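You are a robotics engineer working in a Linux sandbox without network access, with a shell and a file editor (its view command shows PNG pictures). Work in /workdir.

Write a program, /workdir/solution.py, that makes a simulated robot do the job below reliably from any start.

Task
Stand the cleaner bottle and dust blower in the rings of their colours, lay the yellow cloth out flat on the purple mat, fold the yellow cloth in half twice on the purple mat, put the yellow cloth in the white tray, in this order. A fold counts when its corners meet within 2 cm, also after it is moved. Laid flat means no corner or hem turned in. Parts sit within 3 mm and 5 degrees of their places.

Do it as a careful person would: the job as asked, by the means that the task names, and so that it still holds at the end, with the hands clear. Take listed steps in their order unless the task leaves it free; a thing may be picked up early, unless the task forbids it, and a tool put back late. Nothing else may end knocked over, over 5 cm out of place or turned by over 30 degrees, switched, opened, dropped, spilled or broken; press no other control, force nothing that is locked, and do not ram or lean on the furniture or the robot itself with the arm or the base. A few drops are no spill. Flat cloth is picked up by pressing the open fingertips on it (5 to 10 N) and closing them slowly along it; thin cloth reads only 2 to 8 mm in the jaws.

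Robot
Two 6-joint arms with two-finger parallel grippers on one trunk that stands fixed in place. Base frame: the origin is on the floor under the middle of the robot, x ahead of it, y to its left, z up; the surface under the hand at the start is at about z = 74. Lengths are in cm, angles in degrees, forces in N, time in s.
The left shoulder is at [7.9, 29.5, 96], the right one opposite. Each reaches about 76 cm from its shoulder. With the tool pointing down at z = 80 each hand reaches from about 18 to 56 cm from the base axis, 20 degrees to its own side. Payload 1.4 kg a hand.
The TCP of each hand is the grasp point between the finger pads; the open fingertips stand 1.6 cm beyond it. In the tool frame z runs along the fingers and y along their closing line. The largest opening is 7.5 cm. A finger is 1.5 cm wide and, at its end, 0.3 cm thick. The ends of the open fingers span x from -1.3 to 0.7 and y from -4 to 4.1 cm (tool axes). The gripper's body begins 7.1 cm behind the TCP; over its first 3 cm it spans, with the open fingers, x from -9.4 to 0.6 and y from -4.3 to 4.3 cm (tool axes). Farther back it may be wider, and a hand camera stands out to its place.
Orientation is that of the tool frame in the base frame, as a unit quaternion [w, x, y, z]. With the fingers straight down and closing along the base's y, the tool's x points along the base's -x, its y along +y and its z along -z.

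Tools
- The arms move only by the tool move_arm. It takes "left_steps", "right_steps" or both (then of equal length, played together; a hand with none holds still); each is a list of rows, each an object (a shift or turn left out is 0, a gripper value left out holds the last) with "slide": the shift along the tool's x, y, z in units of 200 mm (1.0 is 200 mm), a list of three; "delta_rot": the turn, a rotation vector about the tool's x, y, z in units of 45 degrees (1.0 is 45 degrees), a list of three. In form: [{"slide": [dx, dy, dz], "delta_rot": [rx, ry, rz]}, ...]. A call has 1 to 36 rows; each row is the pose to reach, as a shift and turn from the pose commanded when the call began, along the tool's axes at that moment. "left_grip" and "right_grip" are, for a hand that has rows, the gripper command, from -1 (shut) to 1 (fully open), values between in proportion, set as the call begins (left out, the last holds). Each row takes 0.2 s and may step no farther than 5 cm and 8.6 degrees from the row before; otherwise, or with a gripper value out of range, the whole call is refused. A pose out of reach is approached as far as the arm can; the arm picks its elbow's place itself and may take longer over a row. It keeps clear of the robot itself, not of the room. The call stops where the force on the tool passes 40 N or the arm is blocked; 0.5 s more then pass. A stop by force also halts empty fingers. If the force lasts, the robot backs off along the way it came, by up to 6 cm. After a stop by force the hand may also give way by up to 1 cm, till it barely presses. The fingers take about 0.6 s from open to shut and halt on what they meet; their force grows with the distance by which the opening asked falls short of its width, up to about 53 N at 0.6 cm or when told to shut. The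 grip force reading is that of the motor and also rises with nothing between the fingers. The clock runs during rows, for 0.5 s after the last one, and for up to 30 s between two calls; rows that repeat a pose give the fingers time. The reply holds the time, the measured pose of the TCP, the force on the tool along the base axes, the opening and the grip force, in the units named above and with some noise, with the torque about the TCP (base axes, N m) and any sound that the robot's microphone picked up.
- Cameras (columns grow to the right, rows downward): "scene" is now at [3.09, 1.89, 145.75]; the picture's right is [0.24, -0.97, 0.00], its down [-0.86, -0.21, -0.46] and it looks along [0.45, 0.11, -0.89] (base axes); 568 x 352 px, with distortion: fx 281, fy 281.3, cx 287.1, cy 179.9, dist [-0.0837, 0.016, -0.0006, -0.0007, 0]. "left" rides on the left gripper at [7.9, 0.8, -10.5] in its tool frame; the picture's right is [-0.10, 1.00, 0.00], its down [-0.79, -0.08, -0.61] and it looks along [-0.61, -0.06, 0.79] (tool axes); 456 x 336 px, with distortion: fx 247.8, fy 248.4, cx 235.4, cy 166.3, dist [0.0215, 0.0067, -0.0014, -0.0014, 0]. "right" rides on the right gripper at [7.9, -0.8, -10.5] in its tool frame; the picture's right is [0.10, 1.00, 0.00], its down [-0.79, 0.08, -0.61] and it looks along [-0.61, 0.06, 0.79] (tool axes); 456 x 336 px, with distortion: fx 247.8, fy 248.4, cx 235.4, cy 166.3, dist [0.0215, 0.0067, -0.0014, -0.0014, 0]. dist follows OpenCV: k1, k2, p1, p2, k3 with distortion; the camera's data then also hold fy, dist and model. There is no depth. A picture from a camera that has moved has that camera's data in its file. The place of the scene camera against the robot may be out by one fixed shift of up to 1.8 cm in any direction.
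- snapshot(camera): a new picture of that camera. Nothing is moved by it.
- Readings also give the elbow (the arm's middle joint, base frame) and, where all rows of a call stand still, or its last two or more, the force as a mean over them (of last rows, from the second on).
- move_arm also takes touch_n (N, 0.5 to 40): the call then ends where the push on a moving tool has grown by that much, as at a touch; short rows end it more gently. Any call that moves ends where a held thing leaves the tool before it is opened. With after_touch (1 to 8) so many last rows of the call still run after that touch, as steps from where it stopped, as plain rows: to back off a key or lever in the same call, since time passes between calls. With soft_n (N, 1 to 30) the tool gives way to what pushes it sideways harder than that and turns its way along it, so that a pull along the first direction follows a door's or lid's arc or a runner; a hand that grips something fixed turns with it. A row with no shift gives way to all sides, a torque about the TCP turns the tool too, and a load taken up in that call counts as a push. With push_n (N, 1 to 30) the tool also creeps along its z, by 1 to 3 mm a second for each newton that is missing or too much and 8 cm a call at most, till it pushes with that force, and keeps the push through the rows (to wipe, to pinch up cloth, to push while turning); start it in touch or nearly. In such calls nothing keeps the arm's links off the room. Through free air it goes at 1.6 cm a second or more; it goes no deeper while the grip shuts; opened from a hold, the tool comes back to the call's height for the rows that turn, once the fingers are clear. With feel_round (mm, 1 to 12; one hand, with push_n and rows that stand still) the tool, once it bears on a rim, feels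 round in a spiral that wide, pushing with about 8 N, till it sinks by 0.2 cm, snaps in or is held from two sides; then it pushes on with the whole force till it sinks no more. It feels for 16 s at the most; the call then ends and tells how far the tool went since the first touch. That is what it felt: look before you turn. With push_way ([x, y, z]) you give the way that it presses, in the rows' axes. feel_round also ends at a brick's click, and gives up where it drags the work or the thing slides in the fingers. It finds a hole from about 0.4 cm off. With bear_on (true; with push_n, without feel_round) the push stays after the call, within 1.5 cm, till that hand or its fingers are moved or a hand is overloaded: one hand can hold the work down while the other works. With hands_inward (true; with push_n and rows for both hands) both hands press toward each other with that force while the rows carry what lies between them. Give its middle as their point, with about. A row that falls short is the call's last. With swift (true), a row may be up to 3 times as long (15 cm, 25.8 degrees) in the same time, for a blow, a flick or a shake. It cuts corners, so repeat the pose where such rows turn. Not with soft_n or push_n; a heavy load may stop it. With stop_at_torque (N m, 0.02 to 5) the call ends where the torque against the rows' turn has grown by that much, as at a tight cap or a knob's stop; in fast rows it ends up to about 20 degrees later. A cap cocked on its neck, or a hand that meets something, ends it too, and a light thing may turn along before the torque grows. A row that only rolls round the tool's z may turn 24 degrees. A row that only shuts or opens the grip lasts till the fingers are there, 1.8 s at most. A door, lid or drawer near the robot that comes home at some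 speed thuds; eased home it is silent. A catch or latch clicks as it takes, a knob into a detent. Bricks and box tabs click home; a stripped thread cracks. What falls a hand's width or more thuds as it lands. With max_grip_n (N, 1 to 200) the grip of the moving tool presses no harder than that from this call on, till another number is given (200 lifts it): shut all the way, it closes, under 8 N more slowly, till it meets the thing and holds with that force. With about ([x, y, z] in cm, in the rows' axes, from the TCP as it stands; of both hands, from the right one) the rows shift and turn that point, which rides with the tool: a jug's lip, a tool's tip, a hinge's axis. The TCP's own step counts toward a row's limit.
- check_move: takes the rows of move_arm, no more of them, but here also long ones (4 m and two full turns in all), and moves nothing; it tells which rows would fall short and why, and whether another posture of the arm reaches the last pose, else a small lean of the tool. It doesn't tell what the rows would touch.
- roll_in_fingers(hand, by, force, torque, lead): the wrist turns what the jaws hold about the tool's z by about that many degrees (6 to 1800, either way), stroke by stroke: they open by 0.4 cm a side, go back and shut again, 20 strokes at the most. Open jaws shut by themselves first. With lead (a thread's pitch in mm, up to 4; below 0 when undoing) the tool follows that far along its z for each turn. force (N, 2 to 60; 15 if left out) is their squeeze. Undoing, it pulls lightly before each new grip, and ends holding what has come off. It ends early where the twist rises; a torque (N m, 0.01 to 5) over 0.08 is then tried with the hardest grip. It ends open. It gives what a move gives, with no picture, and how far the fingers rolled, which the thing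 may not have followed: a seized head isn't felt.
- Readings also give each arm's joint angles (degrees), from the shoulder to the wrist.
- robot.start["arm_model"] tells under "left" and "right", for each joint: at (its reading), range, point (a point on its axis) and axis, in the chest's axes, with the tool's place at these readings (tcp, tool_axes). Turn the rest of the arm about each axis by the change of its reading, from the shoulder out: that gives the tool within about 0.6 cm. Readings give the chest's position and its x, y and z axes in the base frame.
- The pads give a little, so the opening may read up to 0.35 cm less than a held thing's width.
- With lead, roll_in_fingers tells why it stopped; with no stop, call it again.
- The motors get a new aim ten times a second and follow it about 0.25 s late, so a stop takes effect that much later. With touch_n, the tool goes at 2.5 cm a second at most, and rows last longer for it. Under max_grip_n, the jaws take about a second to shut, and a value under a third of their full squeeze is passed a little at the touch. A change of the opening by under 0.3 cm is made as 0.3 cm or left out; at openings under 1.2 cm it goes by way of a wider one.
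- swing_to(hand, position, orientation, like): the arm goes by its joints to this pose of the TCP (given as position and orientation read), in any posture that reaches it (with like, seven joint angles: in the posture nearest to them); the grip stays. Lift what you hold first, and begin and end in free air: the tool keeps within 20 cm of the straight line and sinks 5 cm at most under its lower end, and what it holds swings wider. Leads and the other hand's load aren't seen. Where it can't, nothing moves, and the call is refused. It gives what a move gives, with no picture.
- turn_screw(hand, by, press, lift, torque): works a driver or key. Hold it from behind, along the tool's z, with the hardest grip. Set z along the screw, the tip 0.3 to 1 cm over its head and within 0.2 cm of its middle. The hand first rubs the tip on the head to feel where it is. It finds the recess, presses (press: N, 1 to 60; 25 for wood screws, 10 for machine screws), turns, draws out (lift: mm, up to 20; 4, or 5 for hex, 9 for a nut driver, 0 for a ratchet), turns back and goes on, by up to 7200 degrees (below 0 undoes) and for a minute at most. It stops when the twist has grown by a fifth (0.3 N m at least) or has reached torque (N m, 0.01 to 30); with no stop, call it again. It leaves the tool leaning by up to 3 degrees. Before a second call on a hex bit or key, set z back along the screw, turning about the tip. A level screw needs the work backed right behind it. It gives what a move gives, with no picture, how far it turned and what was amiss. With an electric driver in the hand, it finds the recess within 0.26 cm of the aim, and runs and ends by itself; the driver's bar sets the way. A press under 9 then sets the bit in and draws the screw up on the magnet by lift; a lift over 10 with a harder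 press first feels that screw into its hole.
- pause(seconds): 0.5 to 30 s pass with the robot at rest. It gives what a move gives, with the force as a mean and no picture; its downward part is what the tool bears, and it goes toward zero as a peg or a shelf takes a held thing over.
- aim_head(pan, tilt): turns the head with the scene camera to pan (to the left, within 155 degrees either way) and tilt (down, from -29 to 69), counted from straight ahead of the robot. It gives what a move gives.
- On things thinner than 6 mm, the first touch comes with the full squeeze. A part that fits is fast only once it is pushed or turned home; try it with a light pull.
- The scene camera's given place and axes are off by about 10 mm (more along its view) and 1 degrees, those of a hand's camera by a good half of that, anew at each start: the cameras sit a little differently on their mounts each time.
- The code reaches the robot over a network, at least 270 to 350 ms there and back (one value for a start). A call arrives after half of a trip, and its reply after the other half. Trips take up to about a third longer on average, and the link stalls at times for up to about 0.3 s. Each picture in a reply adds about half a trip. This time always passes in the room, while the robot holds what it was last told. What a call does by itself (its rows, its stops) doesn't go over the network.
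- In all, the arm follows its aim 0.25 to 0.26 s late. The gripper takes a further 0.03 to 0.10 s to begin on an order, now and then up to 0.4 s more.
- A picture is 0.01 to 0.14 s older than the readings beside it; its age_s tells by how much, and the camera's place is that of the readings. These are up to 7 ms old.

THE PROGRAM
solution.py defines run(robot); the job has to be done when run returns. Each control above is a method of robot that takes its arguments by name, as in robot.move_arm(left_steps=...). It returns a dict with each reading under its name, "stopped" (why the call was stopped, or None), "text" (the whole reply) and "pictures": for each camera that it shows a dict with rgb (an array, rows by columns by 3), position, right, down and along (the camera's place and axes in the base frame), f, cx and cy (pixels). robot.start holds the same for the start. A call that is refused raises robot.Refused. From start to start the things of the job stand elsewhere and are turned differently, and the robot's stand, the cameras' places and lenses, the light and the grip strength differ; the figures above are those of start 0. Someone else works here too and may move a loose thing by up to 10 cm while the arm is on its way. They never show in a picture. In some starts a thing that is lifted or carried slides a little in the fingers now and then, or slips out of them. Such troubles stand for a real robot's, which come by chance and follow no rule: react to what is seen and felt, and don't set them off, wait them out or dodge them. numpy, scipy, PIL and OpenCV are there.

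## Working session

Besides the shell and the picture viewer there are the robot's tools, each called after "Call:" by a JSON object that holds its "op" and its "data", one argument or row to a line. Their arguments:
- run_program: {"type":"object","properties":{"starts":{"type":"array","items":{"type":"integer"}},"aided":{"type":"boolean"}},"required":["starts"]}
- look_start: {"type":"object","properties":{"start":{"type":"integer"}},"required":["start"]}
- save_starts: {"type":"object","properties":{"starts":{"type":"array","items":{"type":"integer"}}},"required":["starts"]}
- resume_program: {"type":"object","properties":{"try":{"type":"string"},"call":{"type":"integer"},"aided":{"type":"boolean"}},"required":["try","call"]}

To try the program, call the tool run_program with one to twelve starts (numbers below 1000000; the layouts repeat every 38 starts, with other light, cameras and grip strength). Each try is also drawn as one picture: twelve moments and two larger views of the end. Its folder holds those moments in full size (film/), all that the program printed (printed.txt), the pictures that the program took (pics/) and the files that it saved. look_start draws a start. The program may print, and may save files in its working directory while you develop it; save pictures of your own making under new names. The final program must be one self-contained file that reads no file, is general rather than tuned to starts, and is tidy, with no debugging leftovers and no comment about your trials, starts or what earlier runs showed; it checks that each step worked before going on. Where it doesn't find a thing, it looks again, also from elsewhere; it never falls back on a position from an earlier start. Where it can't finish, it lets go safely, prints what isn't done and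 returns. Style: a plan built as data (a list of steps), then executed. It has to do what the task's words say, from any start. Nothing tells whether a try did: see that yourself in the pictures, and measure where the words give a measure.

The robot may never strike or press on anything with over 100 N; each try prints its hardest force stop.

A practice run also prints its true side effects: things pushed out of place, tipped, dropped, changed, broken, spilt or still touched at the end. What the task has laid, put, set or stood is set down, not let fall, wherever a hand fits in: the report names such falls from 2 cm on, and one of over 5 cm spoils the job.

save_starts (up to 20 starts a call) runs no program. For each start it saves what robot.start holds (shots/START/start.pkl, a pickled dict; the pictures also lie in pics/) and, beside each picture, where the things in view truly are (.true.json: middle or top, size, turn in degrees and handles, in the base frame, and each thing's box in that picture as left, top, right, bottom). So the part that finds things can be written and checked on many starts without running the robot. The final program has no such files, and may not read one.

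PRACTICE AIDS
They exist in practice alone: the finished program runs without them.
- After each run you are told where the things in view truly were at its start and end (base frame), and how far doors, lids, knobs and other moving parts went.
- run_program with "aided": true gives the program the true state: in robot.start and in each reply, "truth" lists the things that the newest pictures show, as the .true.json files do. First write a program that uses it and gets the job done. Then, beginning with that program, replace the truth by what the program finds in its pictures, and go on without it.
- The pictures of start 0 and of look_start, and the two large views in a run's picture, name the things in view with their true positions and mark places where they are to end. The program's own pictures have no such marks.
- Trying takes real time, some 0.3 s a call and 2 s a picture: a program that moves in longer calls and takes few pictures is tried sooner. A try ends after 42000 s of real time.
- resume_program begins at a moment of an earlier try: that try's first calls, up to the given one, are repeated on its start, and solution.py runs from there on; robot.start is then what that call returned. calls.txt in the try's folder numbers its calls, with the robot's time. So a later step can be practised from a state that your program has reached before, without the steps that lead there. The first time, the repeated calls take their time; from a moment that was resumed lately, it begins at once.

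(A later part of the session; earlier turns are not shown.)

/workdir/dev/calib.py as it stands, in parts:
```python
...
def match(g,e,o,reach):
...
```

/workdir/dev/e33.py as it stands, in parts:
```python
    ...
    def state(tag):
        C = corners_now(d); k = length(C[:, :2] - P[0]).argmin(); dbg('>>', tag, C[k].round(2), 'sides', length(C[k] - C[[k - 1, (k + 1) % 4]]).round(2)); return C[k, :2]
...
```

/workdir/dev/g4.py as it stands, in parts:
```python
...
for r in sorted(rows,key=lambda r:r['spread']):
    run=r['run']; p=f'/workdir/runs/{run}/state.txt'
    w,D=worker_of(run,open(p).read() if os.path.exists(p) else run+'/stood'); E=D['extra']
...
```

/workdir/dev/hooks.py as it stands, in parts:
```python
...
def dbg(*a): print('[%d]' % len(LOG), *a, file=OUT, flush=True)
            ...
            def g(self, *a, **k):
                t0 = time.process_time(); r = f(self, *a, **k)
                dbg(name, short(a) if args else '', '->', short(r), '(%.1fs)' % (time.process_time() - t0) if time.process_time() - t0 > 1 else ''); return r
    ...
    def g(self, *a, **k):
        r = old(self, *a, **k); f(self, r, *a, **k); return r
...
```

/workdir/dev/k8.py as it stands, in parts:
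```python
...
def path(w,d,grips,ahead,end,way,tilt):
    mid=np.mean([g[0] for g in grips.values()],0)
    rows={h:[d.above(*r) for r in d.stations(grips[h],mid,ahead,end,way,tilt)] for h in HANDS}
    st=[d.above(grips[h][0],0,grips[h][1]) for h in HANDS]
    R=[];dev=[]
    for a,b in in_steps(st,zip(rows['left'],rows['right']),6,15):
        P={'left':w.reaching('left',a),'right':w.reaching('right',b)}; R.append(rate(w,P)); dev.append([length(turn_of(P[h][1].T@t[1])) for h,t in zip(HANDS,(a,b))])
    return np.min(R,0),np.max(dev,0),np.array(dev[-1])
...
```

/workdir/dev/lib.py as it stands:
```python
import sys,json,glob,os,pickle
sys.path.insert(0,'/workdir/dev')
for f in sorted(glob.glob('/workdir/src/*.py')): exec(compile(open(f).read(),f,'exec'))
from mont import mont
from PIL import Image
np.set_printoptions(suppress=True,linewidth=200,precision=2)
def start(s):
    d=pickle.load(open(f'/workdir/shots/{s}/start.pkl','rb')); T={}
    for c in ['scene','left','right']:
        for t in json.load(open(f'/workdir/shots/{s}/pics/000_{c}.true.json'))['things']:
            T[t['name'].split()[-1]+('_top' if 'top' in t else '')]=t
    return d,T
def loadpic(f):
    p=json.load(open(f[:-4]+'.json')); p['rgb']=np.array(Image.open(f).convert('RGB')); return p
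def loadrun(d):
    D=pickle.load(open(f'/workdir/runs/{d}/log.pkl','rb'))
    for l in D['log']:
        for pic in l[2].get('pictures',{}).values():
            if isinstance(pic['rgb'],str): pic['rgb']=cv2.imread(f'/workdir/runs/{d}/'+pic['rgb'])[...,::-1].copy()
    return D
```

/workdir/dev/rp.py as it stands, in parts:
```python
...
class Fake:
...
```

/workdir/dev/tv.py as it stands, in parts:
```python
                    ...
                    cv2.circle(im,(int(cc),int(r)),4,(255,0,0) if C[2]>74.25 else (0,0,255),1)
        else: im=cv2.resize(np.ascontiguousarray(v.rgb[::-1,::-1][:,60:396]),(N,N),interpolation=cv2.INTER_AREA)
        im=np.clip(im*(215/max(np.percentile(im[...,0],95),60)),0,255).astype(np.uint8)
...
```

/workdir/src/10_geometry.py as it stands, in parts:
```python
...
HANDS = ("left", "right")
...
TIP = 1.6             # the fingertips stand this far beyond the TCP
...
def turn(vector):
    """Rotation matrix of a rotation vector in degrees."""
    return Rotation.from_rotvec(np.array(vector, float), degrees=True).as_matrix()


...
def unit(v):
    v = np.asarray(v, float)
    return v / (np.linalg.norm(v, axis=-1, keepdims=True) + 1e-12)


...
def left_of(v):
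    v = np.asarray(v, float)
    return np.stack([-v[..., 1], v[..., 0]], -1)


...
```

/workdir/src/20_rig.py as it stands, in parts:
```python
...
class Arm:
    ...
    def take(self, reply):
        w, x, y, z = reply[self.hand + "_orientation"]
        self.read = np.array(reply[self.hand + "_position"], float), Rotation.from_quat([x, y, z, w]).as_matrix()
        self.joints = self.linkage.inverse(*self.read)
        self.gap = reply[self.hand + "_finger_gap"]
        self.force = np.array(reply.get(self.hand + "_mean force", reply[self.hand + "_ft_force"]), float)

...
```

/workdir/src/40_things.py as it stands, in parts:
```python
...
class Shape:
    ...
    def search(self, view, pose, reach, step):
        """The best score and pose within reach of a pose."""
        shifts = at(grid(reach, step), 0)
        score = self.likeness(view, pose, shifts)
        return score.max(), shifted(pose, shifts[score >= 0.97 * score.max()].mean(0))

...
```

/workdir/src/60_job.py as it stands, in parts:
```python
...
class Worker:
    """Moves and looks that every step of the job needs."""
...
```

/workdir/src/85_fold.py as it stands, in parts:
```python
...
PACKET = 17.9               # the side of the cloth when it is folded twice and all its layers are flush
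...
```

```bash
cd /workdir && n=$(grep -n "fold_twice" runs/153_start35/dbg.txt | head -1 | cut -d: -f1); sed -n "$n,$((n+28))p" runs/153_start35/dbg.txt | cut -c1-260; ls dev; cat dev/rp.py; cat dev/g8.py
```

```text
[280] -- fold_twice () t=570
[282]   <folded> t=575 open 0.51 top 1.4 (50.0 -13.8 0.1) (22.5 8.7 0.1) (23.0 9.8 0.2) (48.5 -13.7 0.7) sides [35.5  1.2 34.6  1.6]
[282]    lying folded ang [115.  88.  98. 100.] tipsides [17.5 35.9 17.6 34.6] sides [17.8 35.6 17.8 35.5] ragged 0.6 blunt [0.6 0.  0.2 0.3] mid [41.8  4.2] yaw 50
[282] >> strip L [1.17 0.31] R [-0.87  1.23] lens T 34.6 B 35.5 z [0.2 0.1 0.7 0.1]
[284]    middle left along 0.18 in -0.18 true along -0.38
[289]    pressed left off [ 0.21 -0.13] h 0.35
[291]    middle right along 0.46 in 0.11 true along 0.34
[296]    pressed right off [-0.26  0.01] h 0.29
[298]    notch 0.56 sides [ 0.1 -0.2]
[303]    STOPPED stopped in row 2 (left hand): the held thing left the tool; the commanded pose is now the measured one
[304]    shut left [46.66  9.    0.58] gap 0.19 right [37.55 -1.1   0.36] gap 0.29
[305]    layers left gap 0.19 h 1.32
[306] >> pinched left L [1.36 1.04] R [-0.28  0.43] lens T 29.6 B 28.9 z [0.2 0.2 0.4 0.1]
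[306]    layers right gap 0.29 h 1.92
[307] >> pinched right L [1.36 1.04] R [-0.28  0.43] lens T 29.6 B 28.9 z [0.2 0.2 0.4 0.1]
[308]    margin left -0.5 at [44.55 12.15 75.25]
[309]    apart told 17.30 is 15.41 left [43.83 11.56  1.46] gap 0.19 right [39.18 -3.14  1.87] gap 0.29
[310]   <carried> t=627 open 0.26 top 4.0 (49.9 -10.3 0.1) (52.8 -7.6 0.1) (53.6 -5.9 0.1) (49.6 -10.3 0.5) sides [4.  1.9 6.  0.5]
[310] >> carried max 5.96 (-0.0 0.0 0.1) (-0.3 1.8 0.1) (-2.4 5.2 0.1) (-2.7 5.3 0.5)
[315]   <folded_twice> t=637 open 0.27 top 3.4 (50.4 -10.7 0.1) (53.1 -7.8 0.1) (53.7 -6.0 0.1) (50.0 -10.7 0.5) sides [4.  1.9 6.  0.6]
[315]    lying folded twice ang [ 98. 130. 114. 109.] tipsides [17.5 16.1 14.7 17.2] sides [19.3 18.5 15.8 17.9] ragged 3.2 blunt [0.5 2.3 0.5 0.9] mid [47.3  1. ] yaw 158
[315]   !! SETBACK the yellow cloth does not lie folded twice on the mat lying<lying<lying<fold_twice
[315] >> PACKET max 5.99 (-0.0 0.0 0.1) (-0.1 1.9 0.1) (-2.0 5.4 0.1) (-2.4 5.5 0.5)
[315] -- put_down () t=637
[315] == ATTEMPT t=637 wall 2078 used 0.06
[316]   <survey_bench> t=637 open 0.27 top 3.4 (50.4 -10.7 0.1) (53.1 -7.8 0.1) (53.7 -6.0 0.1) (50.0 -10.7 0.5) sides [4.  1.9 6.  0.6]
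[316]    flat? False share 0.26 ang [115. 110.  98. 130.] tipsides [14.7 17.2 17.6 16.1] sides [15.8 17.9 19.3 18.4] ragged 3.2 blunt [0.5 0.9 0.5 2.3] mid [47.3  1. ] yaw -22
[316] -- open_out (0) t=637
[323]    pinched right [48.   1.6] yaw 17 lean 16 gap 0.19
b.sh
base.py
calib.py
calib2.py
calls.py
cam.py
cl.py
cu.py
d.sh
e1.py
e10.py
e100.py
e101.py
e102.py
e103.py
e104.py
e105.py
e106.py
e11.py
e12.py
e13.py
e14.py
e15.py
e16.py
e17.py
e18.py
e19.py
e2.py
e20.py
e21.py
e22.py
e23.py
e3.py
e30.py
e31.py
e32.py
e33.py
e34.py
e35.py
e36.py
e37.py
e38.py
e39.py
e4.py
e40.py
e41.py
e42.py
e43.py
e44.py
e45.py
e46.py
e47.py
e48.py
e49.py
e5.py
e50.py
e51.py
e52.py
e53.py
e54.py
e55.py
e56.py
e57.py
e58.py
e59.py
e6.py
e60.py
e61.py
e62.py
e63.py
e64.py
e65.py
e66.py
e67.py
e68.py
e69.py
e7.py
e70.py
e8.py
e80.py
e81.py
e82.py
e83.py
e84.py
e85.py
e86.py
e87.py
e88.py
e9.py
e90.py
e91.py
e92.py
e93.py
e94.py
e95.py
e96.py
e97.py
e98.py
e99.py
f.py
f1.py
f2.py
first.py
g.py
g1.py
g2.py
g3.py
g4.py
g5.py
g6.py
g7.py
g8.py
hooks.py
k1.py
k10.py
k11.py
k2.py
k3.py
k4.py
k5.py
k6.py
k7.py
k8.py
k9.py
kin.py
lib.py
mock.py
mock2.py
mock3.py
mont.py
off.py
p.py
packets.pkl
pin.py
q.py
r.py
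rect.py
replay.py
rolls.py
rp.py
s.sh
sa.py
sb.py
sc.py
sd.py
sdall.sh
seq.py
seq.sh
sl.py
strips.pkl
t.py
t1.py
t2.py
t3.py
t4.py
t5.py
t6.py
t7.py
t8.py
t9.py
top.py
tv.py
v.py
w.py
wm.py
x.py
y.py
y_old.py
z.py
zc.py
zi.py
zm.py
zz.py
# replay helpers: views from a run's log with the calibration of a saved state
exec(open('/workdir/dev/lib.py').read())
class Fake:
    def __init__(s,st): s.start=st
def worker_of(run,state):
    D=loadrun(run); S=pickle.load(open('/workdir/runs/'+state+'.pkl','rb')); st=dict(D['start']); st.update(S['start'])
    w=Worker(Fake(st)); sv=w.survey; sv.state,sv.prior,sv.mounts,w.tray=S['state'],S['prior'],S['mounts'],S['tray']
    for t in RINGS:
        if t.name in S['poses']: w.poses[t]=S['poses'][t.name]
    for h,a in w.arms.items(): a.offsets=sv.state[sv.PARTS[h]][:6]
    return w,D
def view_at(w,D,n):
    L=D['log']; r=next((l[2] for l in L[:n][::-1] if 'left_position' in l[2]),None)
    if r:
        for a in w.arms.values(): a.take(r); a.told=a.read
    c=L[n-1][1]['camera']; return w.survey.view(c,L[n-1][2]['pictures'][c])
import glob,re,sys,numpy as np
rows=[]
for b in sys.argv[1:]:
  for f in sorted(glob.glob('runs/%s_start*/dbg.txt'%b)):
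    q=p=c=None
    for l in open(f):
        m=re.search(r'(lying folded twice|in tray) .* tipsides \[(.*?)\] sides \[(.*?)\] ragged (\S+) blunt \[(.*?)\]',l)
        if m: q=m
        m=re.search(r'>> (PACKET|TRAY) max (\S+) (.*)',l)
        if m: p=m
        m=re.search(r'corner \w+ 3 (.*)',l)
        if m: c=m
        m=re.search(r'\[(\d+)\] == (FOLD|TRAY) (\w+)',l)
        if m and p and q and c:
            P=np.array([list(map(float,x.split())) for x in re.findall(r'\((.*?)\)',p[3])]); d2=np.linalg.norm(P[:,None,:2]-P[:,:2],axis=2).max()
            rows.append((m[2],float(p[2]),'%s:%s %s 3d %.1f 2d %.1f %s | seen %s sides [%s] rag %s bl [%s]'%(f[5:-8].replace('_start','s'),m[1],m[3],float(p[2]),d2,p[3].replace('(-0.0 0.0 ','(').replace('(0.0 0.0 ','('),c[1],q[3],q[4],q[5])))
for r in sorted(rows): print(r[0][0],re.sub(' +',' ',r[2]))
```

```bash
cd /workdir && cat dev/y.py; sed -n 1,200p dev/x.py
```

```text
def corners_now(d, tag='c'):
    peek(tag); return true_cloth()[0]
IDX = {}
def hands_text(d): return ' '.join('%s %s gap %.2f' % (h, (d.fingertips(h) - UP * d.worker.table).round(2), d.arms[h].gap) for h in HANDS)
def name_corners(d):
    C = d.on_bench(true_cloth()[0]); m = C.mean(0)
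    for k, p in enumerate(C): IDX['TB'[int(p[0] > m[0])] + 'RL'[int(p[1] > m[1])]] = k
    dbg('corners', IDX)
def layers(tag):
    C = true_cloth()[0]
    if C is None or len(IDX) < 4: return
    P = {n: C[k, :2] for n, k in IDX.items()}; left = unit(P['BL'] - P['BR']); A = np.c_[-left_of(left), left]
    dbg('>> %s L %s R %s lens T %.1f B %.1f z %s' % (tag, (P['TL'] - P['BL']) @ A, (P['TR'] - P['BR']) @ A, length(P['TL'] - P['TR']), length(P['BL'] - P['BR']), C[[IDX[n] for n in ('TL', 'BL', 'TR', 'BR')], 2]))
    return P, A
def packet(tag, way):
    C = true_cloth()[0]
    if C is None or len(IDX) < 4: return
    C = C[[IDX[n] for n in ('TL', 'BL', 'BR', 'TR')]]; Q = (C - C[0] * [1, 1, 0]) @ turn([0, 0, way]) * [-1, 1, 1]
    dbg('>> %s max %.2f' % (tag, length(C[:, None] - C).max()), ' '.join('(%.1f %.1f %.1f)' % tuple(p) for p in Q))
def _middle(s, r, hand, place, inward, axes):
    C = true_cloth()[0]; t = ''
    if C is not None:
        K = C[np.argsort((C[:, :2] - place) @ inward)]; K = K[:2] if length(K[0] - K[3]) > 34 and abs((K[0] - K[3])[:2] @ inward) > 20 else K
        t = 'true along %.2f' % ((K[:, :2].mean(0) - place) @ left_of(inward))
    dbg('   middle', hand, 'along %.2f in %.2f' % ((r - place) @ left_of(inward), (r - place) @ inward), t)
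after(Folder, 'middle_of', _middle)
_lying2 = Folder.lying
def lying(s, way, depth, width, leeway, what):
    try: return _lying2(s, way, depth, width, leeway, what)
    finally:
        if what == 'flat' and true_cloth()[0] is not None: name_corners(s)
        elif what == 'folded': layers('strip')
        elif what == 'folded twice': packet('PACKET', s.survey.mat_yaw + SECOND_WAY)
Folder.lying = lying
after(Folder, 'lying_in_tray', lambda s, r: packet('TRAY', s.worker.tray[1] + 90))
def _pressed(s, r, points, axes, *a):
    if isinstance(s, Folder): dbg('   pressed', *['%s off %s h %.2f' % (h, (s.fingertips(h)[:2] - p) @ axes[h][:2, :2], s.height(h)) for h, p in points.items()])
after(Draper, 'press', _pressed)
def _heels(s, hand, point, axes, *a):
    f = sys._getframe(2).f_locals
    if 'edge' in f: dbg('   hem miss %.2f' % f['edge'], 'PUSH' if a[1:] else '')
before(Folder, 'press_heels', _heels)
def _notch(s, r, camera='scene', *a):
    f = sys._getframe(2).f_locals
    if 'heel' in f:
        try: dbg('   notch %.2f sides' % (r.edge_offset(f['heel'][:2] + 3 * f['inward'], f['inward'], 5, 1.5, 0) + 3), np.array([r.edge_offset(f['heel'][:2] + k * left_of(f['inward']), f['inward'], 3) for k in (4.5, -4.5)]))
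        except Setback: pass
after(Folder, 'sheet', _notch)
def _ridge(s, r, hands, openings, *a):
    if PEEKS and sys._getframe(2).f_code.co_name == 'pinch_ridge': dbg('   shut', hands_text(s))
after(Folder, 'gather', _ridge)
SEEN = [0]
def _looked(s, r, hand, quad, k, *a):
    SEEN[0] = length(r).min(initial=9); dbg('   corner', hand, k, r[length(r).argmin()] if len(r) else None, '%.2f' % SEEN[0])
after(Folder, 'look_at_corner', _looked)
after(Folder, 'side_miss', lambda s, r, q: dbg('   side miss %.2f' % r))
def _carried(s, r, ways, **k):
    if not (isinstance(s, Folder) and PEEKS): return
    caller = sys._getframe(2).f_code.co_name
    if caller == 'fold':
        f = sys._getframe(2).f_locals; peek('carried')
        if f['tilt']: packet('carried', bearing(f['way']))
        else: layers('carried')
        dbg('     ', hands_text(s))
    else: peek('drawn'); packet('drawn', s.worker.tray[1] + 90)
after(Draper, 'carry', _carried)
def _scooped(s, r):
    if PEEKS: peek('scooped', 'left'); packet('scooped', bearing(r[0]))
after(Folder, 'scoop', _scooped)
def _layers(s, h):
    dbg('   layers', h, 'gap', s.arms[h].gap, 'h %.2f' % s.height(h))
    if PEEKS: peek('layers', h); layers('pinched ' + h)
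after(Folder, 'pinch_ridge', lambda s, r, *a: [_layers(s, h) for h in HANDS])
def _held(s, ahead, end, way, run_up, tilt):
    if PEEKS and not tilt: peek('pinched', 'left'); peek('pinched', 'right'); dbg('   held', *[ends_text(s, h, ahead) for h in HANDS])
before(Folder, 'fold', _held)
import traceback
def true_cloth():
    c = next((t for t in LOG[-1][2].get('truth', []) if 'cloth' in t['name']), None)
    return (own(c['own_corners']), c) if c else (None, None)
def gaps_text(kind, way=None):
    C, c = true_cloth()
    if C is None: return ''
    C = C @ turn([0, 0, bearing(way) if way is not None else WORK[0].survey.mat_yaw + (FIRST_WAY if kind == 1 else SECOND_WAY - 90)])
    D = length(C[:, None] - C[None])
    if kind == 1:
        pairs = min((((0, 1), (2, 3)), ((0, 3), (1, 2))), key=lambda p: max(D[q] for q in p))
        out = []
        for a, b in sorted(pairs, key=lambda q: -C[q[0], 1]):
            if C[a, 2] < C[b, 2]: a, b = b, a
            out.append('%.2f (%.1f %.1f %.1f)' % (D[a, b], *(C[a] - C[b])))
        return 'max %.2f  L %s R %s' % (max(D[q] for q in pairs), *out)
    m = C.mean(0) * [1, 1, 0]
    return 'max %.2f ' % D.max() + ' '.join('(%.1f %.1f %.1f)' % tuple(p - m) for p in C[np.argsort(-C[:, 2])])
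def quad_text(s, q):
    t = 'ang %s tipsides %s ' % (q.angles.round(), length(q.tips - np.roll(q.tips, -1, 0)).round(1)) + 'sides %s ragged %.1f blunt %s mid %s yaw %.0f' % (q.sides.round(1), q.ragged, q.blunt.round(1), s.on_bench(q.middle).round(1), bearing(q.ahead) - s.survey.mat_yaw)
    return t
_sb = Setback.__init__
def _setback(self, *a):
    f = sys._getframe(1); names = []
    while f and len(names) < 4: names.append(f.f_code.co_name); f = f.f_back
    dbg('  !! SETBACK', *a, '<'.join(names)); Exception.__init__(self, *a)
Setback.__init__ = _setback
def _init(s, r, robot):
    if not WORK: WORK.append(s)
after(Worker, '__init__', _init)
def _stood(s, r, thing):
    dbg('== stood', thing.name, 't=%.0f' % now())
    if thing is BLOWER: WORK.append(1); save_state(s.worker, 'stood')
after(Stander, 'stand', _stood)
def announce(cls, *names):
    for n in names: before(cls, n, lambda s, *a, n=n, **k: dbg('-- %s' % n, short([x for x in a if isinstance(x, (float, int, str))]), 't=%.0f' % now()))
announce(Spreader, 'trail', 'fetch', 'lay', 'lay_roughly', 'open_out')
announce(Draper, 'put_down')
announce(Folder, 'fold_once', 'fold_twice', 'draw_into_tray')
after(Draper, 'pinch', lambda s, r, points, axes, *a, **k: dbg('   pinched', ' '.join('%s %s yaw %.0f lean %.0f gap %.2f' % (h, s.on_bench(p).round(1), wrap(bearing(axes[h][:2, 1]) - 90), math.degrees(math.acos(min(1, -axes[h][2, 2]))), s.arms[h].gap) for h, p in points.items())))
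def _flat(s, r, sheet):
    q = Quad(sheet, s.survey.mat_yaw); dbg('   flat?', r, 'share %.2f' % sheet.share, quad_text(s, q))
    if r: dbg('== FLAT t=%.0f' % now(), cloth_text(true_cloth()[1]) if true_cloth()[1] else ''); save_state(s.worker, 'flat')
after(Spreader, 'is_flat', _flat)
after(Spreader, 'hems_of', lambda s, r, sheet: dbg('   hems', ' '.join('%.1f:%s-%s' % (f, s.on_bench(sheet.points[a]).round(), s.on_bench(sheet.points[b]).round()) for f, w, (a, b) in r[:3])))
_lying = Folder.lying
def lying(s, way, depth, width, leeway, what):
    caller = sys._getframe(1).f_code.co_name
    TAG[0] = what.replace(' ', '_'); sb = s.survey_bench
    def spy():
        sheet = sb(); dbg('   lying', what, quad_text(s, Quad(sheet, s.survey.mat_yaw + way)))
        return sheet
    s.survey_bench = spy
    try: return _lying(s, way, depth, width, leeway, what)
    finally: del s.survey_bench
Folder.lying = lying
after(Folder, 'lying_in_tray', lambda s, r: dbg('   in tray', quad_text(s, r), 't=%.0f' % now()))
PEEKS = [True]
def ends_text(s, hand, along):
    C = true_cloth()[0]
    if C is None: return ''
    D = length(C[:, :2] - s.fingertips(hand)[:2]); side = (C[:, :2] - s.fingertips(hand)[:2]) @ along
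    return '%s gap %.2f +%s -%s' % (hand, s.arms[hand].gap, D[side > 0].round(1), D[side < 0].round(1))
def _fold(s, ahead, end, way, tilt):
    if PEEKS: peek('pinched'); dbg('   held', *[ends_text(s, h, ahead) for h in HANDS])
def resumed(robot, state):
    w = load_state(robot, state); WORK.append(1); open('state.txt', 'w').write(state)
    for a in w.arms.values(): a.told = a.read; a.adrift = True
    w.rig.move({h: a.goal for h, a in w.arms.items()})
    return w
def run_number(): return int(os.getcwd().split('/')[-1].split('_')[0])
whole = run
def guarded(f):
    def run(robot):
        try: f(robot)
        except (Trouble, Setback) as e: dbg('TROUBLE', e); peek('trouble')
        except Exception: dbg('CRASH', traceback.format_exc())
        finally: dbg('== END t=%.0f' % now()); dump(robot, TAGS)
    return run


after(Folder, 'hem_misses', lambda s, r, *a: dbg('   misses L %.2f R %.2f' % (r['left'], r['right'])))
after(Folder, 'scoop', lambda s, r: dbg('   scooped gap', s.arms['left'].gap, 'tips in %.1f' % r[1], 'h %.1f' % s.height('left')))
before(Draper, 'slide', lambda s, shifts, *a, **k: dbg('   slide', *['%s %s by %s' % (h, s.on_bench(s.fingertips(h)).round(), v.round(1)) for h, v in shifts.items()]))
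for _n in ('stretch', 'smooth'):
    after(Spreader, _n, lambda s, r, q, place, n=_n: dbg('-- %s' % n, place, 'done' if r else 'NOT REACHED', 't=%.0f' % now()))
def true_thing(thing): return next((t for t in LOG[-1][2].get('truth', []) + LOG[-2][2].get('truth', []) if thing.name in t['name']), None)
def _sight(s, r, hand, thing, hold, spot=None):
    t = true_thing(thing); tm = truth(s.rig.robot, 'mat', True); txt = ''
    if r:
        foot, frame = s.held_pose(hand, r[0]); A = turn([0, 0, bearing(s.worker.arms[hand].pose[1][:, 1]) - 90])
        txt += ' hold %s tilt %s' % (r[0][0].round(1), np.degrees((frame[:, 2] @ A)[:2]).round())
        if spot is not None: txt += ' off %s' % ((foot - r[1]) @ A)
        if spot is not None and t and tm: txt += ' ERR %s' % ((foot + frame[:, 2] * thing.height / 2 - r[1] - (np.array(t['centre']) - tm['top'] - [-1.6, 43.3 if thing is BOTTLE else 33.3, .4])) @ A)
    dbg('   sight', txt, 'true tilt', t and t['tilt'])
after(Stander, 'sight', _sight)
after(Stander, 'stands', lambda s, r, v, t: dbg('   stands', v.name, r))
after(Stander, 'locate', lambda s, r, t, *a: dbg('-- locate', t.name, (s.poses[t][0] + s.poses[t][1][:, 2] * t.height / 2).round(1), s.poses[t][1][:, 2], 'true', {k: v for k, v in (truth(s.rig.robot, t.name) or {}).items() if k in ('centre', 'tilt')}, 't=%.0f' % now()))
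after(Stander, 'pick', lambda s, r, h, t, g: dbg('-- pick', h, short(r)))
after(Stander, 'set_down', lambda s, r, h, t, hold, spot, ring: dbg('-- set_down ring', ring, r[0]))
after(Stander, 'lower', lambda s, r, *a: dbg('   lower %.2f' % r))
```

```bash
cd /workdir && sed -n 1,60p dev/hooks.py | cut -c1-220; cat dev/lib.py | cut -c1-200 | head -30; head -30 dev/g5.py | cut -c1-200;  head -30 dev/g6.py | cut -c1-200; head -30 dev/g7.py | cut -c1-200
```

```text
import pickle, time, sys, os
TAGS = []; TAG = [None]; WORK = []
LOG = []
OUT = open('dbg.txt', 'w')
np.set_printoptions(suppress=True, linewidth=220, precision=2)
def dbg(*a): print('[%d]' % len(LOG), *a, file=OUT, flush=True)
_call = Rig.call
def _logged(self, name, **kw):
    t0 = time.time()
    r = _call(self, name, **kw)
    LOG.append((name, {k: (v if not k.endswith('_steps') else len(v)) for k, v in kw.items()}, {k: v for k, v in r.items() if k != 'text'}, time.time() - t0))
    if name == 'snapshot':
        f = sys._getframe(1); names = []
        while f and len(names) < 1:
            if f.f_code.co_name not in ('look', 'sheet', 'overview', 'g', 'call', '<lambda>'): names.append(f.f_code.co_name)
            f = f.f_back
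        TAGS.append((TAG[0] or names[0], len(LOG))); TAG[0] = None
        c = next((t for t in r.get('truth', []) if 'cloth' in t['name']), None)
        if c and kw['camera'] == 'scene' and WORK and WORK[0].tray and WORK[1:]: dbg('  <%s>' % TAGS[-1][0], cloth_text(c))
    for k, v in r.items():
        if 'out of reach' in k: dbg('   REACH', k[:10], v[:120])
    if r.get('stopped') and not (kw.get('touch_n') and 'as much as was asked' in r['stopped']): dbg('   STOPPED', r['stopped'][:150])
    return r
Rig.call = _logged
def truth(robot, key, top=False):
    for r in [l[2] for l in LOG[::-1]] + [robot.start]:
        for t in r.get('truth', []):
            if key in t['name'] and ('top' in t) == top: return t
def dump(robot, extra=None):
    os.makedirs('img', exist_ok=True)
    for n, l in enumerate(LOG):
        for c, pic in l[2].get('pictures', {}).items():
            name = 'img/%d%s.png' % (n + 1, c); cv2.imwrite(name, np.asarray(pic['rgb'])[..., ::-1]); pic['rgb'] = name
    pickle.dump(dict(start=robot.start, log=LOG, extra=extra), open('log.pkl', 'wb'))
def short(v):
    if isinstance(v, Shape): return v.name
    if isinstance(v, View): return '<%s>' % getattr(v, 'name', '')
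    if isinstance(v, np.ndarray):
        if v.shape == (3, 3): return 'R(z=%s)' % v[:, 2].round(2)
        return str(v.round(2)) if v.size < 13 else '<%s>' % (v.shape,)
    if isinstance(v, (tuple, list)): return '(' + ', '.join(short(x) for x in v[:6]) + ')'
    if isinstance(v, dict): return '{' + ', '.join(f'{short(k)}: {short(x)}' for k, x in v.items()) + '}'
    if isinstance(v, (float, np.floating)): return '%.2f' % v
    return str(v)[:40]
def trace(cls, *names, args=False):
    for name in names:
        def make(f, name):
            def g(self, *a, **k):
                t0 = time.process_time(); r = f(self, *a, **k)
                dbg(name, short(a) if args else '', '->', short(r), '(%.1fs)' % (time.process_time() - t0) if time.process_time() - t0 > 1 else ''); return r
            return g
        setattr(cls, name, make(getattr(cls, name), name))
def save_state(w, name):
    sv = w.survey
    pickle.dump(dict(state=sv.state, prior=sv.prior, mounts=sv.mounts, tray=w.tray, poses={t.name: p for t, p in w.poses.items()}, told={h: a.told for h, a in w.arms.items()},
                     start={k: v for k, v in w.rig.robot.start.items() if k in ('arm_model', 'chest position')}, call=len(LOG)), open(name + '.pkl', 'wb'))
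    dbg('saved', name)
def load_state(robot, path):
import sys,json,glob,os,pickle
sys.path.insert(0,'/workdir/dev')
for f in sorted(glob.glob('/workdir/src/*.py')): exec(compile(open(f).read(),f,'exec'))
from mont import mont
from PIL import Image
np.set_printoptions(suppress=True,linewidth=200,precision=2)
def start(s):
    d=pickle.load(open(f'/workdir/shots/{s}/start.pkl','rb')); T={}
    for c in ['scene','left','right']:
        for t in json.load(open(f'/workdir/shots/{s}/pics/000_{c}.true.json'))['things']:
            T[t['name'].split()[-1]+('_top' if 'top' in t else '')]=t
    return d,T
def loadpic(f):
    p=json.load(open(f[:-4]+'.json')); p['rgb']=np.array(Image.open(f).convert('RGB')); return p
def loadrun(d):
    D=pickle.load(open(f'/workdir/runs/{d}/log.pkl','rb'))
    for l in D['log']:
        for pic in l[2].get('pictures',{}).values():
            if isinstance(pic['rgb'],str): pic['rgb']=cv2.imread(f'/workdir/runs/{d}/'+pic['rgb'])[...,::-1].copy()
    return D
import sys,pickle,subprocess
specs=[]
for run in sys.argv[2:]:
    E=pickle.load(open(f'/workdir/runs/{run}/log.pkl','rb'))['extra']; ns=[]; last=0
    for t,n in E:
        if t==sys.argv[1] and n-last>6: ns.append(n)
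        if t==sys.argv[1]: last=n
    if ns: specs.append(run+':'+','.join(map(str,ns)))
print(*specs)
exec(open('/workdir/dev/rp.py').read())
run=sys.argv[1]; w,D=worker_of(run,run+'/stood'); L=D['log']
A=turn([0,0,50])
for spec in sys.argv[2:]:
    a,b=map(int,spec.split('-')); P0={}
    for n in range(a,b+1):
        name,kw,r,_=L[n-1]; t=''
        for h in HANDS:
            p=np.array(r[h+'_position']); P0.setdefault(h,p)
            t+=' %s%s d %s z %.2f F %s'%(h[0],'*' if h+'_steps' in kw else ' ',((p-P0[h])@A)[:2].round(2),p[2],(np.array(r[h+'_ft_force'])@A).round(0))
        print(n,name[:4],kw.get('push_n'),t)
    print()
import sys,re,glob,numpy as np
np.set_printoptions(suppress=True,precision=1,linewidth=200)
for b in sys.argv[1:]:
  for f in sorted(glob.glob(f'/workdir/runs/{b}_start*/dbg.txt')):
    prev=None;sl=None;IDX=None;pr='';fo=''
    for l in open(f):
        if 'corners {' in l: IDX=eval(l.split('corners')[1]); prev=None
        if 'pressed' in l: pr=' '.join(re.findall(r'(left|right) off .*? h (\S+)',l)[k][0][0]+re.findall(r'(left|right) off .*? h (\S+)',l)[k][1] for k in range(len(re.findall(' h ',l))))
        if '  slide ' in l: sl={h:np.array(v.split(),float) for h,v in re.findall(r'(left|right) \[.*?\] by \[(.*?)\]',l)}; prs=pr
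        if 'slide force' in l: fo=l.split('force')[1].strip()
        if '<folded>' in l and IDX:
            C=np.array([p.split() for p in re.findall(r'\((.*?)\)',l)],float)[:,:2]
            if prev is not None and sl:
                left=prev[IDX['BL']]-prev[IDX['BR']]; left/=np.linalg.norm(left); a=np.array([left[1],-left[0]]); d=(C-prev)@a; e=(C-prev)@left
                print(f.split('/')[-2],l.split()[0],fo,prs,*['| %s ask %4.1f T %4.1f B %4.1f (side ask %4.1f T %4.1f B %4.1f)'%(h[0],sl[h]@a,d[IDX['T'+h[0].upper()]],d[IDX['B'+h[0].upper()]],sl[h]@lef
            prev=C; sl=None
```

```bash
cd /workdir && sed -n 60,90p dev/hooks.py | cut -c1-220; cat > dev/g9.py <<'EOF'
# second fold: what the pinch predicts vs what the packet shows
exec(open('/workdir/dev/rp.py').read())
import re
rows=[]
for b in sys.argv[1:]:
  for f in sorted(glob.glob(f'/workdir/runs/{b}_start*/dbg.txt')):
    run=f.split('/')[-2]; txt=open(f).read()
    if 'pinched right L' not in txt or not os.path.exists(f'/workdir/runs/{run}/log.pkl'): continue
    D=pickle.load(open(f'/workdir/runs/{run}/log.pkl','rb')); L=D['log']
    p=f'/workdir/runs/{run}/state.txt'; S=pickle.load(open('/workdir/runs/'+(open(p).read() if os.path.exists(p) else run+'/stood')+'.pkl','rb')); st=dict(D['start']); st.update(S['start'])
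    w=Worker(Fake(st)); sv=w.survey; sv.state,sv.prior,sv.mounts,w.tray=S['state'],S['prior'],S['mounts'],S['tray']
    for h,a in w.arms.items(): a.offsets=sv.state[sv.PARTS[h]][:6]
    tm=next(t for l in [D['start']]+[x[2] for x in L] for t in l.get('truth',[]) if 'mat' in t['name'] and 'top' in t)
    def cl(n):
        t=next(t for t in L[n-1][2]['truth'] if 'cloth' in t['name']); C=np.array(t['own_corners'])
        return (C[:,:2]-tm['top'][:2])@turn([0,0,sv.mat_yaw])[:2,:2].T+sv.mat_middle
    def hands(n):
        r=next(l[2] for l in L[:n][::-1] if 'left_position' in l[2]); out={}
        for h,a in w.arms.items():
            a.take(r); P,A=a.pose; out[h]=(P+TIP*A[:,2])[:2]
        return out
    IDX=None; pr={}; npress=0
    for l in txt.splitlines():
        m=re.match(r'\[(\d+)\]',l)
        if not m: continue
        n=int(m[1])
        if 'corners {' in l: IDX=eval(l.split('corners')[1]); o=[IDX[k] for k in ('TL','BL','BR','TR')]
        if '>> strip' in l: n0=n; npress=0; n1=None
        m=re.search(r'pressed (left|right) off',l)
        if m: pr[m[1]]=n; npress+=1
        if 'shut left' in l: ns=n; gaps=re.findall(r'gap (\S+)',l)
        if '>> pinched right' in l: n1=n
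        if '>> PACKET' in l and IDX and n1:
            try: C0,C1,C2=cl(n0)[o],cl(n1)[o],cl(n)[o]
            except StopIteration: continue
            left=unit(C0[1]-C0[2]); M0=C0.mean(0); H=hands(n1); Hs=hands(ns); Hp={h:hands(pr[h])[h] for h in HANDS}
            Q=np.array([x.split() for x in re.findall(r'\((.*?)\)',l)],float)[:,:2]
            U,Lo=Q[3]-Q[0],Q[2]-Q[1]
            ax=unit(H['right']-H['left']); nr=left_of(ax)   # v axis; nr points to the left end
            R=np.c_[np.abs((C1-H['left'])@nr),(C1-H['left'])@ax]; Up,Lp=R[3]-R[0],R[2]-R[1]
            d=(C1-C0)@left
            print('%-9s n%d g %s/%s | place R %5.2f L %5.2f | hand moved R %5.2f %5.2f L %5.2f %5.2f | ends in L %4.1f %4.1f R %4.1f %4.1f | pred U %s L %s | obs U %s L %s'%(run.replace('_start','s'),npress-1,*gaps,(Hp['right']-M0)@left,(Hp['left']-M0)@left,(Hs['right']-Hp['right'])@left,(H['right']-Hp['right'])@left,(Hs['left']-Hp['left'])@left,(H['left']-Hp['left'])@left,-d[0],-d[1],d[3],d[2],*['%4.1f %4.1f'%tuple(x) for x in (Up,Lp,U,Lo)]))
            if np.abs(Q).max()<8: rows.append([*Up,*Lp,*U,*Lo,(Hp['right']-M0)@left,(Hp['left']-M0)@left])
            n1=None
R=np.array(rows); print('resid mean',(R[:,4:8]-R[:,:4]).mean(0),'sd',(R[:,4:8]-R[:,:4]).std(0),'obs mean',R[:,4:8].mean(0),'sd',R[:,4:8].std(0)); print(np.corrcoef(R.T)[4:8].round(2))
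EOF
python dev/g9.py 150 151 152 153
```

```text
def load_state(robot, path):
    S = pickle.load(open('/workdir/runs/' + path + '.pkl', 'rb'))
    robot.start.update(S['start'])
    w = Worker(robot); sv = w.survey; sv.state, sv.prior, sv.mounts, w.tray = S['state'], S['prior'], S['mounts'], S['tray']
    for t in RINGS:
        if t.name in S['poses']: w.poses[t] = S['poses'][t.name]
    for h, a in w.arms.items(): a.offsets = sv.state[sv.PARTS[h]][:6]; a.told = S['told'][h]
    return w
def now(): return next((l[2]['t'] for l in LOG[::-1] if 't' in l[2]), 0)
def own(C):
    w = WORK[0]; tm = truth(w.rig.robot, 'mat', True); C = np.array(C, float)
    return at(w.survey.from_mat((C[:, :2] - tm['top'][:2]) @ turn([0, 0, 45 * round(w.survey.mat_yaw / 45)])[:2, :2]), C[:, 2] - 74) if tm else C
def cloth_text(c):
    C = own(c['own_corners'])
    return 't=%.0f open %.2f top %.1f ' % (now(), c['lies_open'], c['top_z'] - 74) + ' '.join('(%.1f %.1f %.1f)' % tuple(p) for p in C) + ' sides ' + str(length(C - np.roll(C, -1, 0)).round(1))
def peek(tag, cam='scene'):
    TAG[0] = tag; return WORK[0].survey.look(cam)
def after(cls, name, f):
    old = getattr(cls, name)
    def g(self, *a, **k):
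        r = old(self, *a, **k); f(self, r, *a, **k); return r
    setattr(cls, name, g)
def before(cls, name, f):
    old = getattr(cls, name)
    def g(self, *a, **k):
        f(self, *a, **k); return old(self, *a, **k)
    setattr(cls, name, g)
def start_number(): return int(os.getcwd().split('start')[-1])
def watch_margin(w, ways, **k):
    for h, way in ways.items():
        rows = in_steps([w.tips(h)], zip(way), 4, 20); m = [w.margin(h, [w.reaching(h, r[0])]) for r in rows]
150s0     n5 g 0.73/0.26 | place R  0.03 L -0.19 | hand moved R  0.04  0.66 L -0.05  0.35 | ends in L  1.5  1.3 R  2.9  3.7 | pred U -0.4  0.4 L -0.6  0.6 | obs U  2.6 -1.0 L  2.5 -0.6
150s0     n5 g 0.25/0.23 | place R  0.31 L  0.26 | hand moved R  0.02  0.10 L -0.25 -0.21 | ends in L  2.1  3.4 R  3.4  3.4 | pred U -0.6 -1.3 L  1.1  0.1 | obs U -2.6  1.0 L  0.2  0.6
150s11    n2 g 0.19/0.28 | place R  0.39 L  0.07 | hand moved R  0.09  0.25 L -0.12  0.40 | ends in L  0.5  1.3 R  1.8  2.1 | pred U -0.3  0.8 L  0.7  0.2 | obs U  0.6  0.0 L  0.0  0.7
150s13    n5 g 0.20/0.30 | place R -0.05 L -0.53 | hand moved R -0.08 -0.09 L  0.07 -0.18 | ends in L  4.5  2.9 R  1.8  1.7 | pred U  2.4 -1.1 L  1.2 -1.9 | obs U  5.1 -0.0 L  3.1 -3.4
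150s19    n4 g 0.23/0.61 | place R -0.58 L -0.59 | hand moved R  0.02 -0.04 L -0.07  0.30 | ends in L  2.5  3.2 R  1.5  1.7 | pred U -0.6 -1.7 L  0.5  0.7 | obs U  0.9 -2.6 L  1.6 -0.2
150s20    n1 g 0.20/0.20 | place R  0.33 L  0.57 | hand moved R -0.09 -0.06 L -0.02 -0.22 | ends in L  2.7  3.3 R  2.9  3.1 | pred U  0.9 -0.2 L  0.0 -0.4 | obs U  0.2 -0.5 L  0.0 -1.8
150s20    n1 g 0.18/0.32 | place R -0.10 L -0.10 | hand moved R -0.07  0.02 L -0.11  0.78 | ends in L  1.4  1.5 R  2.9  1.9 | pred U -2.5  1.5 L  0.2  1.9 | obs U -1.6 -0.5 L  0.3  0.0
150s30    n1 g 0.19/0.36 | place R  0.21 L -0.27 | hand moved R -0.04  0.05 L -0.11  0.20 | ends in L  2.7  2.9 R  2.0  2.3 | pred U  1.6 -1.4 L  0.7 -0.9 | obs U  2.0 -1.7 L  1.5 -0.6
150s30    n1 g 0.19/0.31 | place R -0.14 L -0.91 | hand moved R  0.04  0.01 L -0.14  0.02 | ends in L  1.6  1.7 R  1.6  1.5 | pred U  0.1 -0.3 L -0.1 -0.9 | obs U  1.3 -1.5 L  0.0 -1.4
150s4     n2 g 0.20/0.34 | place R -0.20 L -0.08 | hand moved R  0.04  0.02 L -0.23  0.20 | ends in L  2.4  1.2 R  2.3  2.5 | pred U -1.3 -0.7 L -0.7  0.9 | obs U -0.9 -1.1 L -2.6  1.9
150s6     n3 g 0.19/0.38 | place R  0.24 L -0.16 | hand moved R -0.19 -0.20 L -0.36 -0.18 | ends in L  2.6  2.9 R  2.8  3.4 | pred U -0.4 -0.6 L  0.1 -0.3 | obs U  1.5 -1.7 L  0.4 -1.0
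150s6     n1 g 0.19/0.26 | place R  0.09 L -0.10 | hand moved R  0.03  0.13 L -0.21  0.18 | ends in L  3.1  3.3 R  2.6  3.1 | pred U  1.2 -0.6 L  0.4 -0.2 | obs U  2.0 -1.4 L  0.3 -0.7
150s7     n1 g 0.88/0.70 | place R  0.37 L  0.53 | hand moved R -0.08 -0.13 L -0.05  0.16 | ends in L  2.2  1.9 R  2.0  1.7 | pred U  0.9  0.6 L  0.4  1.6 | obs U  1.3  0.2 L  0.1  1.9
150s9     n5 g 0.18/0.29 | place R  0.29 L  0.11 | hand moved R -0.13 -0.06 L -0.13 -0.23 | ends in L  2.4  2.9 R  3.5  3.6 | pred U  0.0  1.4 L -0.6  0.4 | obs U  2.2  0.8 L  3.4 -0.7
150s9     n1 g 0.18/0.68 | place R  0.50 L  0.53 | hand moved R -0.00  0.03 L -0.08  0.45 | ends in L  2.2  2.2 R  1.9  2.3 | pred U  0.7 -0.2 L  1.3  1.2 | obs U  1.9 -1.1 L  1.7 -0.3
151s1     n3 g 0.20/0.29 | place R -0.09 L -0.07 | hand moved R -0.09  0.04 L -0.01 -0.04 | ends in L  2.9  2.9 R  3.3  2.0 | pred U -0.2  1.8 L  0.6  0.1 | obs U  1.3 -0.1 L  0.5 -1.3
151s12    n2 g 0.20/0.34 | place R  0.72 L -0.11 | hand moved R  0.12 -0.11 L  0.03  0.62 | ends in L  2.9  2.3 R  3.9  4.2 | pred U -0.6  0.2 L  0.2  1.3 | obs U  3.3 -2.2 L  3.2  0.5
151s16    n1 g 0.17/0.26 | place R  0.48 L  0.59 | hand moved R  0.04  0.29 L -0.04  0.49 | ends in L  1.3  1.5 R  2.0  2.2 | pred U  0.0  1.5 L  1.7  0.6 | obs U  0.1 -0.2 L  6.5 -2.6
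151s23    n1 g 0.21/0.22 | place R  0.14 L -0.25 | hand moved R  0.12 -0.01 L -0.10  0.00 | ends in L  1.9  1.7 R  3.2  2.3 | pred U -1.8  2.6 L  0.6  0.2 | obs U -1.3  4.0 L -0.4  1.8
151s3     n1 g 0.17/0.31 | place R  0.22 L  0.23 | hand moved R  0.05  0.04 L  0.02  0.29 | ends in L  2.4  2.4 R  1.9  2.3 | pred U  0.7  1.0 L  0.8  0.2 | obs U  2.5  0.6 L  1.8  0.3
151s5     n1 g 0.18/0.29 | place R  0.69 L  1.07 | hand moved R  0.03  0.01 L  0.06  0.04 | ends in L  2.5  2.3 R  2.7  4.3 | pred U  0.1  1.1 L  0.3  2.3 | obs U -0.2  1.3 L  0.7  0.3
151s8     n1 g 0.20/0.27 | place R  0.46 L  0.95 | hand moved R -0.18 -0.09 L -0.17 -0.01 | ends in L  2.4  2.0 R  3.5  2.3 | pred U -2.2  2.3 L  2.1  2.1 | obs U  0.3  1.0 L  3.7  0.9
152s17    n3 g 0.18/0.26 | place R  0.12 L -0.35 | hand moved R  0.01  0.15 L -0.21  0.48 | ends in L  2.3  2.9 R  3.4  4.4 | pred U -0.6  1.1 L -0.9  1.7 | obs U  1.3 -1.0 L -0.1  0.5
152s18    n7 g 0.24/0.30 | place R  0.14 L -0.37 | hand moved R  0.13 -0.01 L -0.00  0.42 | ends in L  2.4  2.7 R  4.0  3.9 | pred U -1.2  0.7 L -1.0  0.8 | obs U -0.1 -0.2 L -3.4  2.3
152s19    n1 g 0.72/0.65 | place R -0.10 L -0.10 | hand moved R  0.13  0.10 L -0.11  0.39 | ends in L  2.2  3.0 R  1.3  1.6 | pred U  1.5 -1.5 L  0.8  0.4 | obs U  3.6 -2.7 L  2.0 -1.3
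152s20    n3 g 0.20/0.30 | place R  0.06 L -0.05 | hand moved R -0.18  0.01 L  0.02 -0.23 | ends in L  3.3  3.5 R  3.2  2.8 | pred U -0.1 -0.3 L  1.2 -1.0 | obs U  1.1 -1.7 L  1.2 -2.0
152s24    n1 g 0.19/0.15 | place R  0.21 L -0.46 | hand moved R -0.00  0.00 L -0.18 -0.08 | ends in L  1.4  1.7 R  1.9  2.1 | pred U -0.3  0.2 L  0.2 -0.8 | obs U -0.2 -0.1 L  2.1 -9.5
152s6     n1 g 0.22/0.70 | place R  0.51 L -0.13 | hand moved R  0.11  0.08 L -0.10  0.15 | ends in L  2.5  1.6 R  1.9  1.9 | pred U  2.2 -1.1 L  0.6 -0.3 | obs U  1.4 -0.5 L  0.2 -0.1
152s7     n3 g 0.90/0.28 | place R  0.18 L  0.76 | hand moved R  0.07  0.02 L -0.03  0.15 | ends in L  2.1  2.7 R  2.1  1.9 | pred U  0.6  2.0 L  0.9  1.7 | obs U -0.2  2.1 L  1.6  1.9
153s26    n3 g 0.62/0.90 | place R -0.51 L -0.46 | hand moved R  0.02 -0.02 L -0.18 -0.13 | ends in L  2.2  2.6 R  2.4  2.5 | pred U -1.7  1.6 L -0.6 -0.1 | obs U -0.8  4.1 L  3.3  3.9
153s27    n1 g 0.23/0.23 | place R  0.07 L -0.27 | hand moved R  0.19  0.15 L -0.05 -0.06 | ends in L  2.6  2.5 R  2.1  2.7 | pred U  1.4 -2.7 L -0.1 -0.1 | obs U  0.9  0.4 L -1.7  4.1
153s29    n1 g 0.18/0.31 | place R -0.38 L  0.11 | hand moved R  0.02  0.18 L -0.07  0.71 | ends in L  1.7  2.2 R  2.8  2.9 | pred U -1.6  2.1 L -1.3  2.4 | obs U -0.9  0.2 L -1.0  1.3
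153s29    n1 g 0.65/0.29 | place R -0.35 L  0.44 | hand moved R  0.00  0.26 L -0.06 -0.34 | ends in L  1.1  1.5 R  2.5  2.8 | pred U -1.3  2.5 L -1.7  1.6 | obs U -2.5  3.4 L -2.7  1.4
153s30    n1 g 0.19/0.29 | place R  0.07 L  0.25 | hand moved R  0.05 -0.01 L -0.03 -0.12 | ends in L  1.6  1.8 R  1.8  1.6 | pred U  0.7  1.4 L -0.5  0.1 | obs U  1.4  1.9 L  0.2  0.2
153s31    n4 g 0.66/0.27 | place R  0.13 L  0.63 | hand moved R  0.02  0.04 L  0.03  0.23 | ends in L  1.9  2.5 R  3.1  2.8 | pred U -2.0  0.4 L  1.2  1.7 | obs U -2.6 -0.1 L  1.0  0.4
153s32    n1 g 0.20/0.16 | place R  0.06 L  0.64 | hand moved R  0.12  0.14 L -0.11 -0.02 | ends in L  1.4  1.9 R  2.0  2.4 | pred U -0.7  0.1 L  0.3  1.8 | obs U -0.5  0.2 L  1.1  1.9
153s33    n1 g 0.16/0.26 | place R -0.25 L -0.10 | hand moved R -0.16 -0.12 L -0.10  0.01 | ends in L  1.3  1.8 R  2.1  2.7 | pred U -0.9  1.3 L -2.4  1.5 | obs U  0.2 -1.1 L -2.8  0.0
153s33    n1 g 0.18/0.27 | place R  0.07 L  0.65 | hand moved R  0.07 -0.01 L -0.05  0.10 | ends in L  1.3  1.5 R  1.6  1.8 | pred U  0.1  0.9 L -0.6  1.5 | obs U  0.9  0.4 L  0.2  0.6
153s33    n1 g 0.18/0.26 | place R -0.01 L  0.89 | hand moved R  0.09  0.12 L  0.18  0.13 | ends in L  1.0  1.1 R  2.8  2.9 | pred U -1.3  1.9 L -2.1  3.0 | obs U -0.4  1.2 L -2.3  2.5
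153s34    n2 g 0.20/0.36 | place R -0.11 L -0.09 | hand moved R  0.10  0.11 L -0.49  0.27 | ends in L  2.0  2.0 R  3.3  2.9 | pred U -1.2 -0.4 L -1.2  0.9 | obs U -1.9  0.9 L -1.5  1.3
153s35    n1 g 0.19/0.29 | place R -0.41 L -0.95 | hand moved R -0.08  0.00 L -0.19 -0.19 | ends in L  2.3  2.9 R  3.0  3.8 | pred U -2.2  2.8 L -0.7  1.2 | obs U -2.4  5.5 L -1.9  3.5
153s36    n4 g 0.19/0.29 | place R -0.37 L -0.65 | hand moved R  0.06  0.09 L -0.22  0.43 | ends in L  2.4  2.9 R  2.8  3.4 | pred U -2.1 -1.3 L  0.1  0.7 | obs U -3.8  0.3 L  0.8 -0.4
153s36    n1 g 0.21/0.71 | place R -0.21 L -0.62 | hand moved R -0.11 -0.16 L -0.17  0.26 | ends in L  2.5  1.8 R  1.1  1.3 | pred U  1.1  1.4 L -0.7 -0.5 | obs U  1.0 -1.1 L  5.7 -1.0
153s37    n1 g 0.62/0.31 | place R -0.26 L -1.21 | hand moved R  0.00 -0.13 L -0.22  0.33 | ends in L  2.5  2.4 R  2.8  3.3 | pred U -3.1  1.5 L  0.5  0.2 | obs U -1.7 -0.6 L  0.4 -0.1
resid mean [ 0.76 -0.37  0.28 -0.35] sd [1.27 1.35 1.26 1.23] obs mean [0.41 0.05 0.33 0.37] sd [1.89 1.67 1.72 1.48]
[[ 0.74 -0.29  0.23 -0.43  1.   -0.5   0.52 -0.49  0.36 -0.03]
 [-0.29  0.62 -0.18  0.28 -0.5   1.   -0.3   0.55 -0.09  0.18]
 [ 0.28 -0.16  0.7  -0.22  0.52 -0.3   1.   -0.55  0.4   0.12]
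 [-0.35  0.29 -0.35  0.58 -0.49  0.55 -0.55  1.   -0.06  0.17]]
```

```bash
cd /workdir && python - <<'EOF'
s=open('dev/tv.py').read()
if 'nextpinch' not in s:
    s=s.replace("        else: im=cv2.resize(","""            if MARK:  # nextpinch
                for k in range(n,min(n+16,len(L))):
                    if L[k][0]=='snapshot' and L[k][1]['camera']=='scene': break
                    hs=[h for h in HANDS if L[k][1].get(h+'_grip')==-1 and 'push_n' in L[k][1]]
                    for h in hs:
                        a=w.arms[h]; a.take(L[k][2]); P,A=a.pose; ends=[(W-((P+TIP*A[:,2]+s*2*A[:,1])[:2]-g.mean((0,1)))@R)/(2*W)*N for s in (1,-1)]
                        cv2.line(im,*[(int(e[1]),int(e[0])) for e in ends],(0,255,255) if h=='left' else (0,255,0),2)
                    if hs: break
        else: im=cv2.resize(""")
    open('dev/tv.py','w').write(s)
EOF
python - <<'EOF'
import pickle
D=pickle.load(open('/workdir/runs/152_start17/log.pkl','rb'))
print([t for l in D['log'][::-1] for t in l[2].get('truth',[]) if 'cloth' in t['name']][0])
EOF
python dev/tv.py x.75 c8 w30 mark 153_start13 153_start37 trail:scene rough:scene 2>&1 | tail -2
```

```text
{'name': 'yellow cloth', 'centre': [36.3, 42.1, 74.8], 'corners': [[45.4, 33.6, 74.6], [45.3, 50.9, 74.8], [27.8, 51.1, 74.7], [27.3, 33.7, 75.3]], 'top_z': 76.4, 'own_corners': [[27.3, 33.7, 75.3], [28.4, 34.2, 75.3], [27.7, 34.0, 74.5], [27.8, 33.4, 75.0]], 'lies_open': 0.25}
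```

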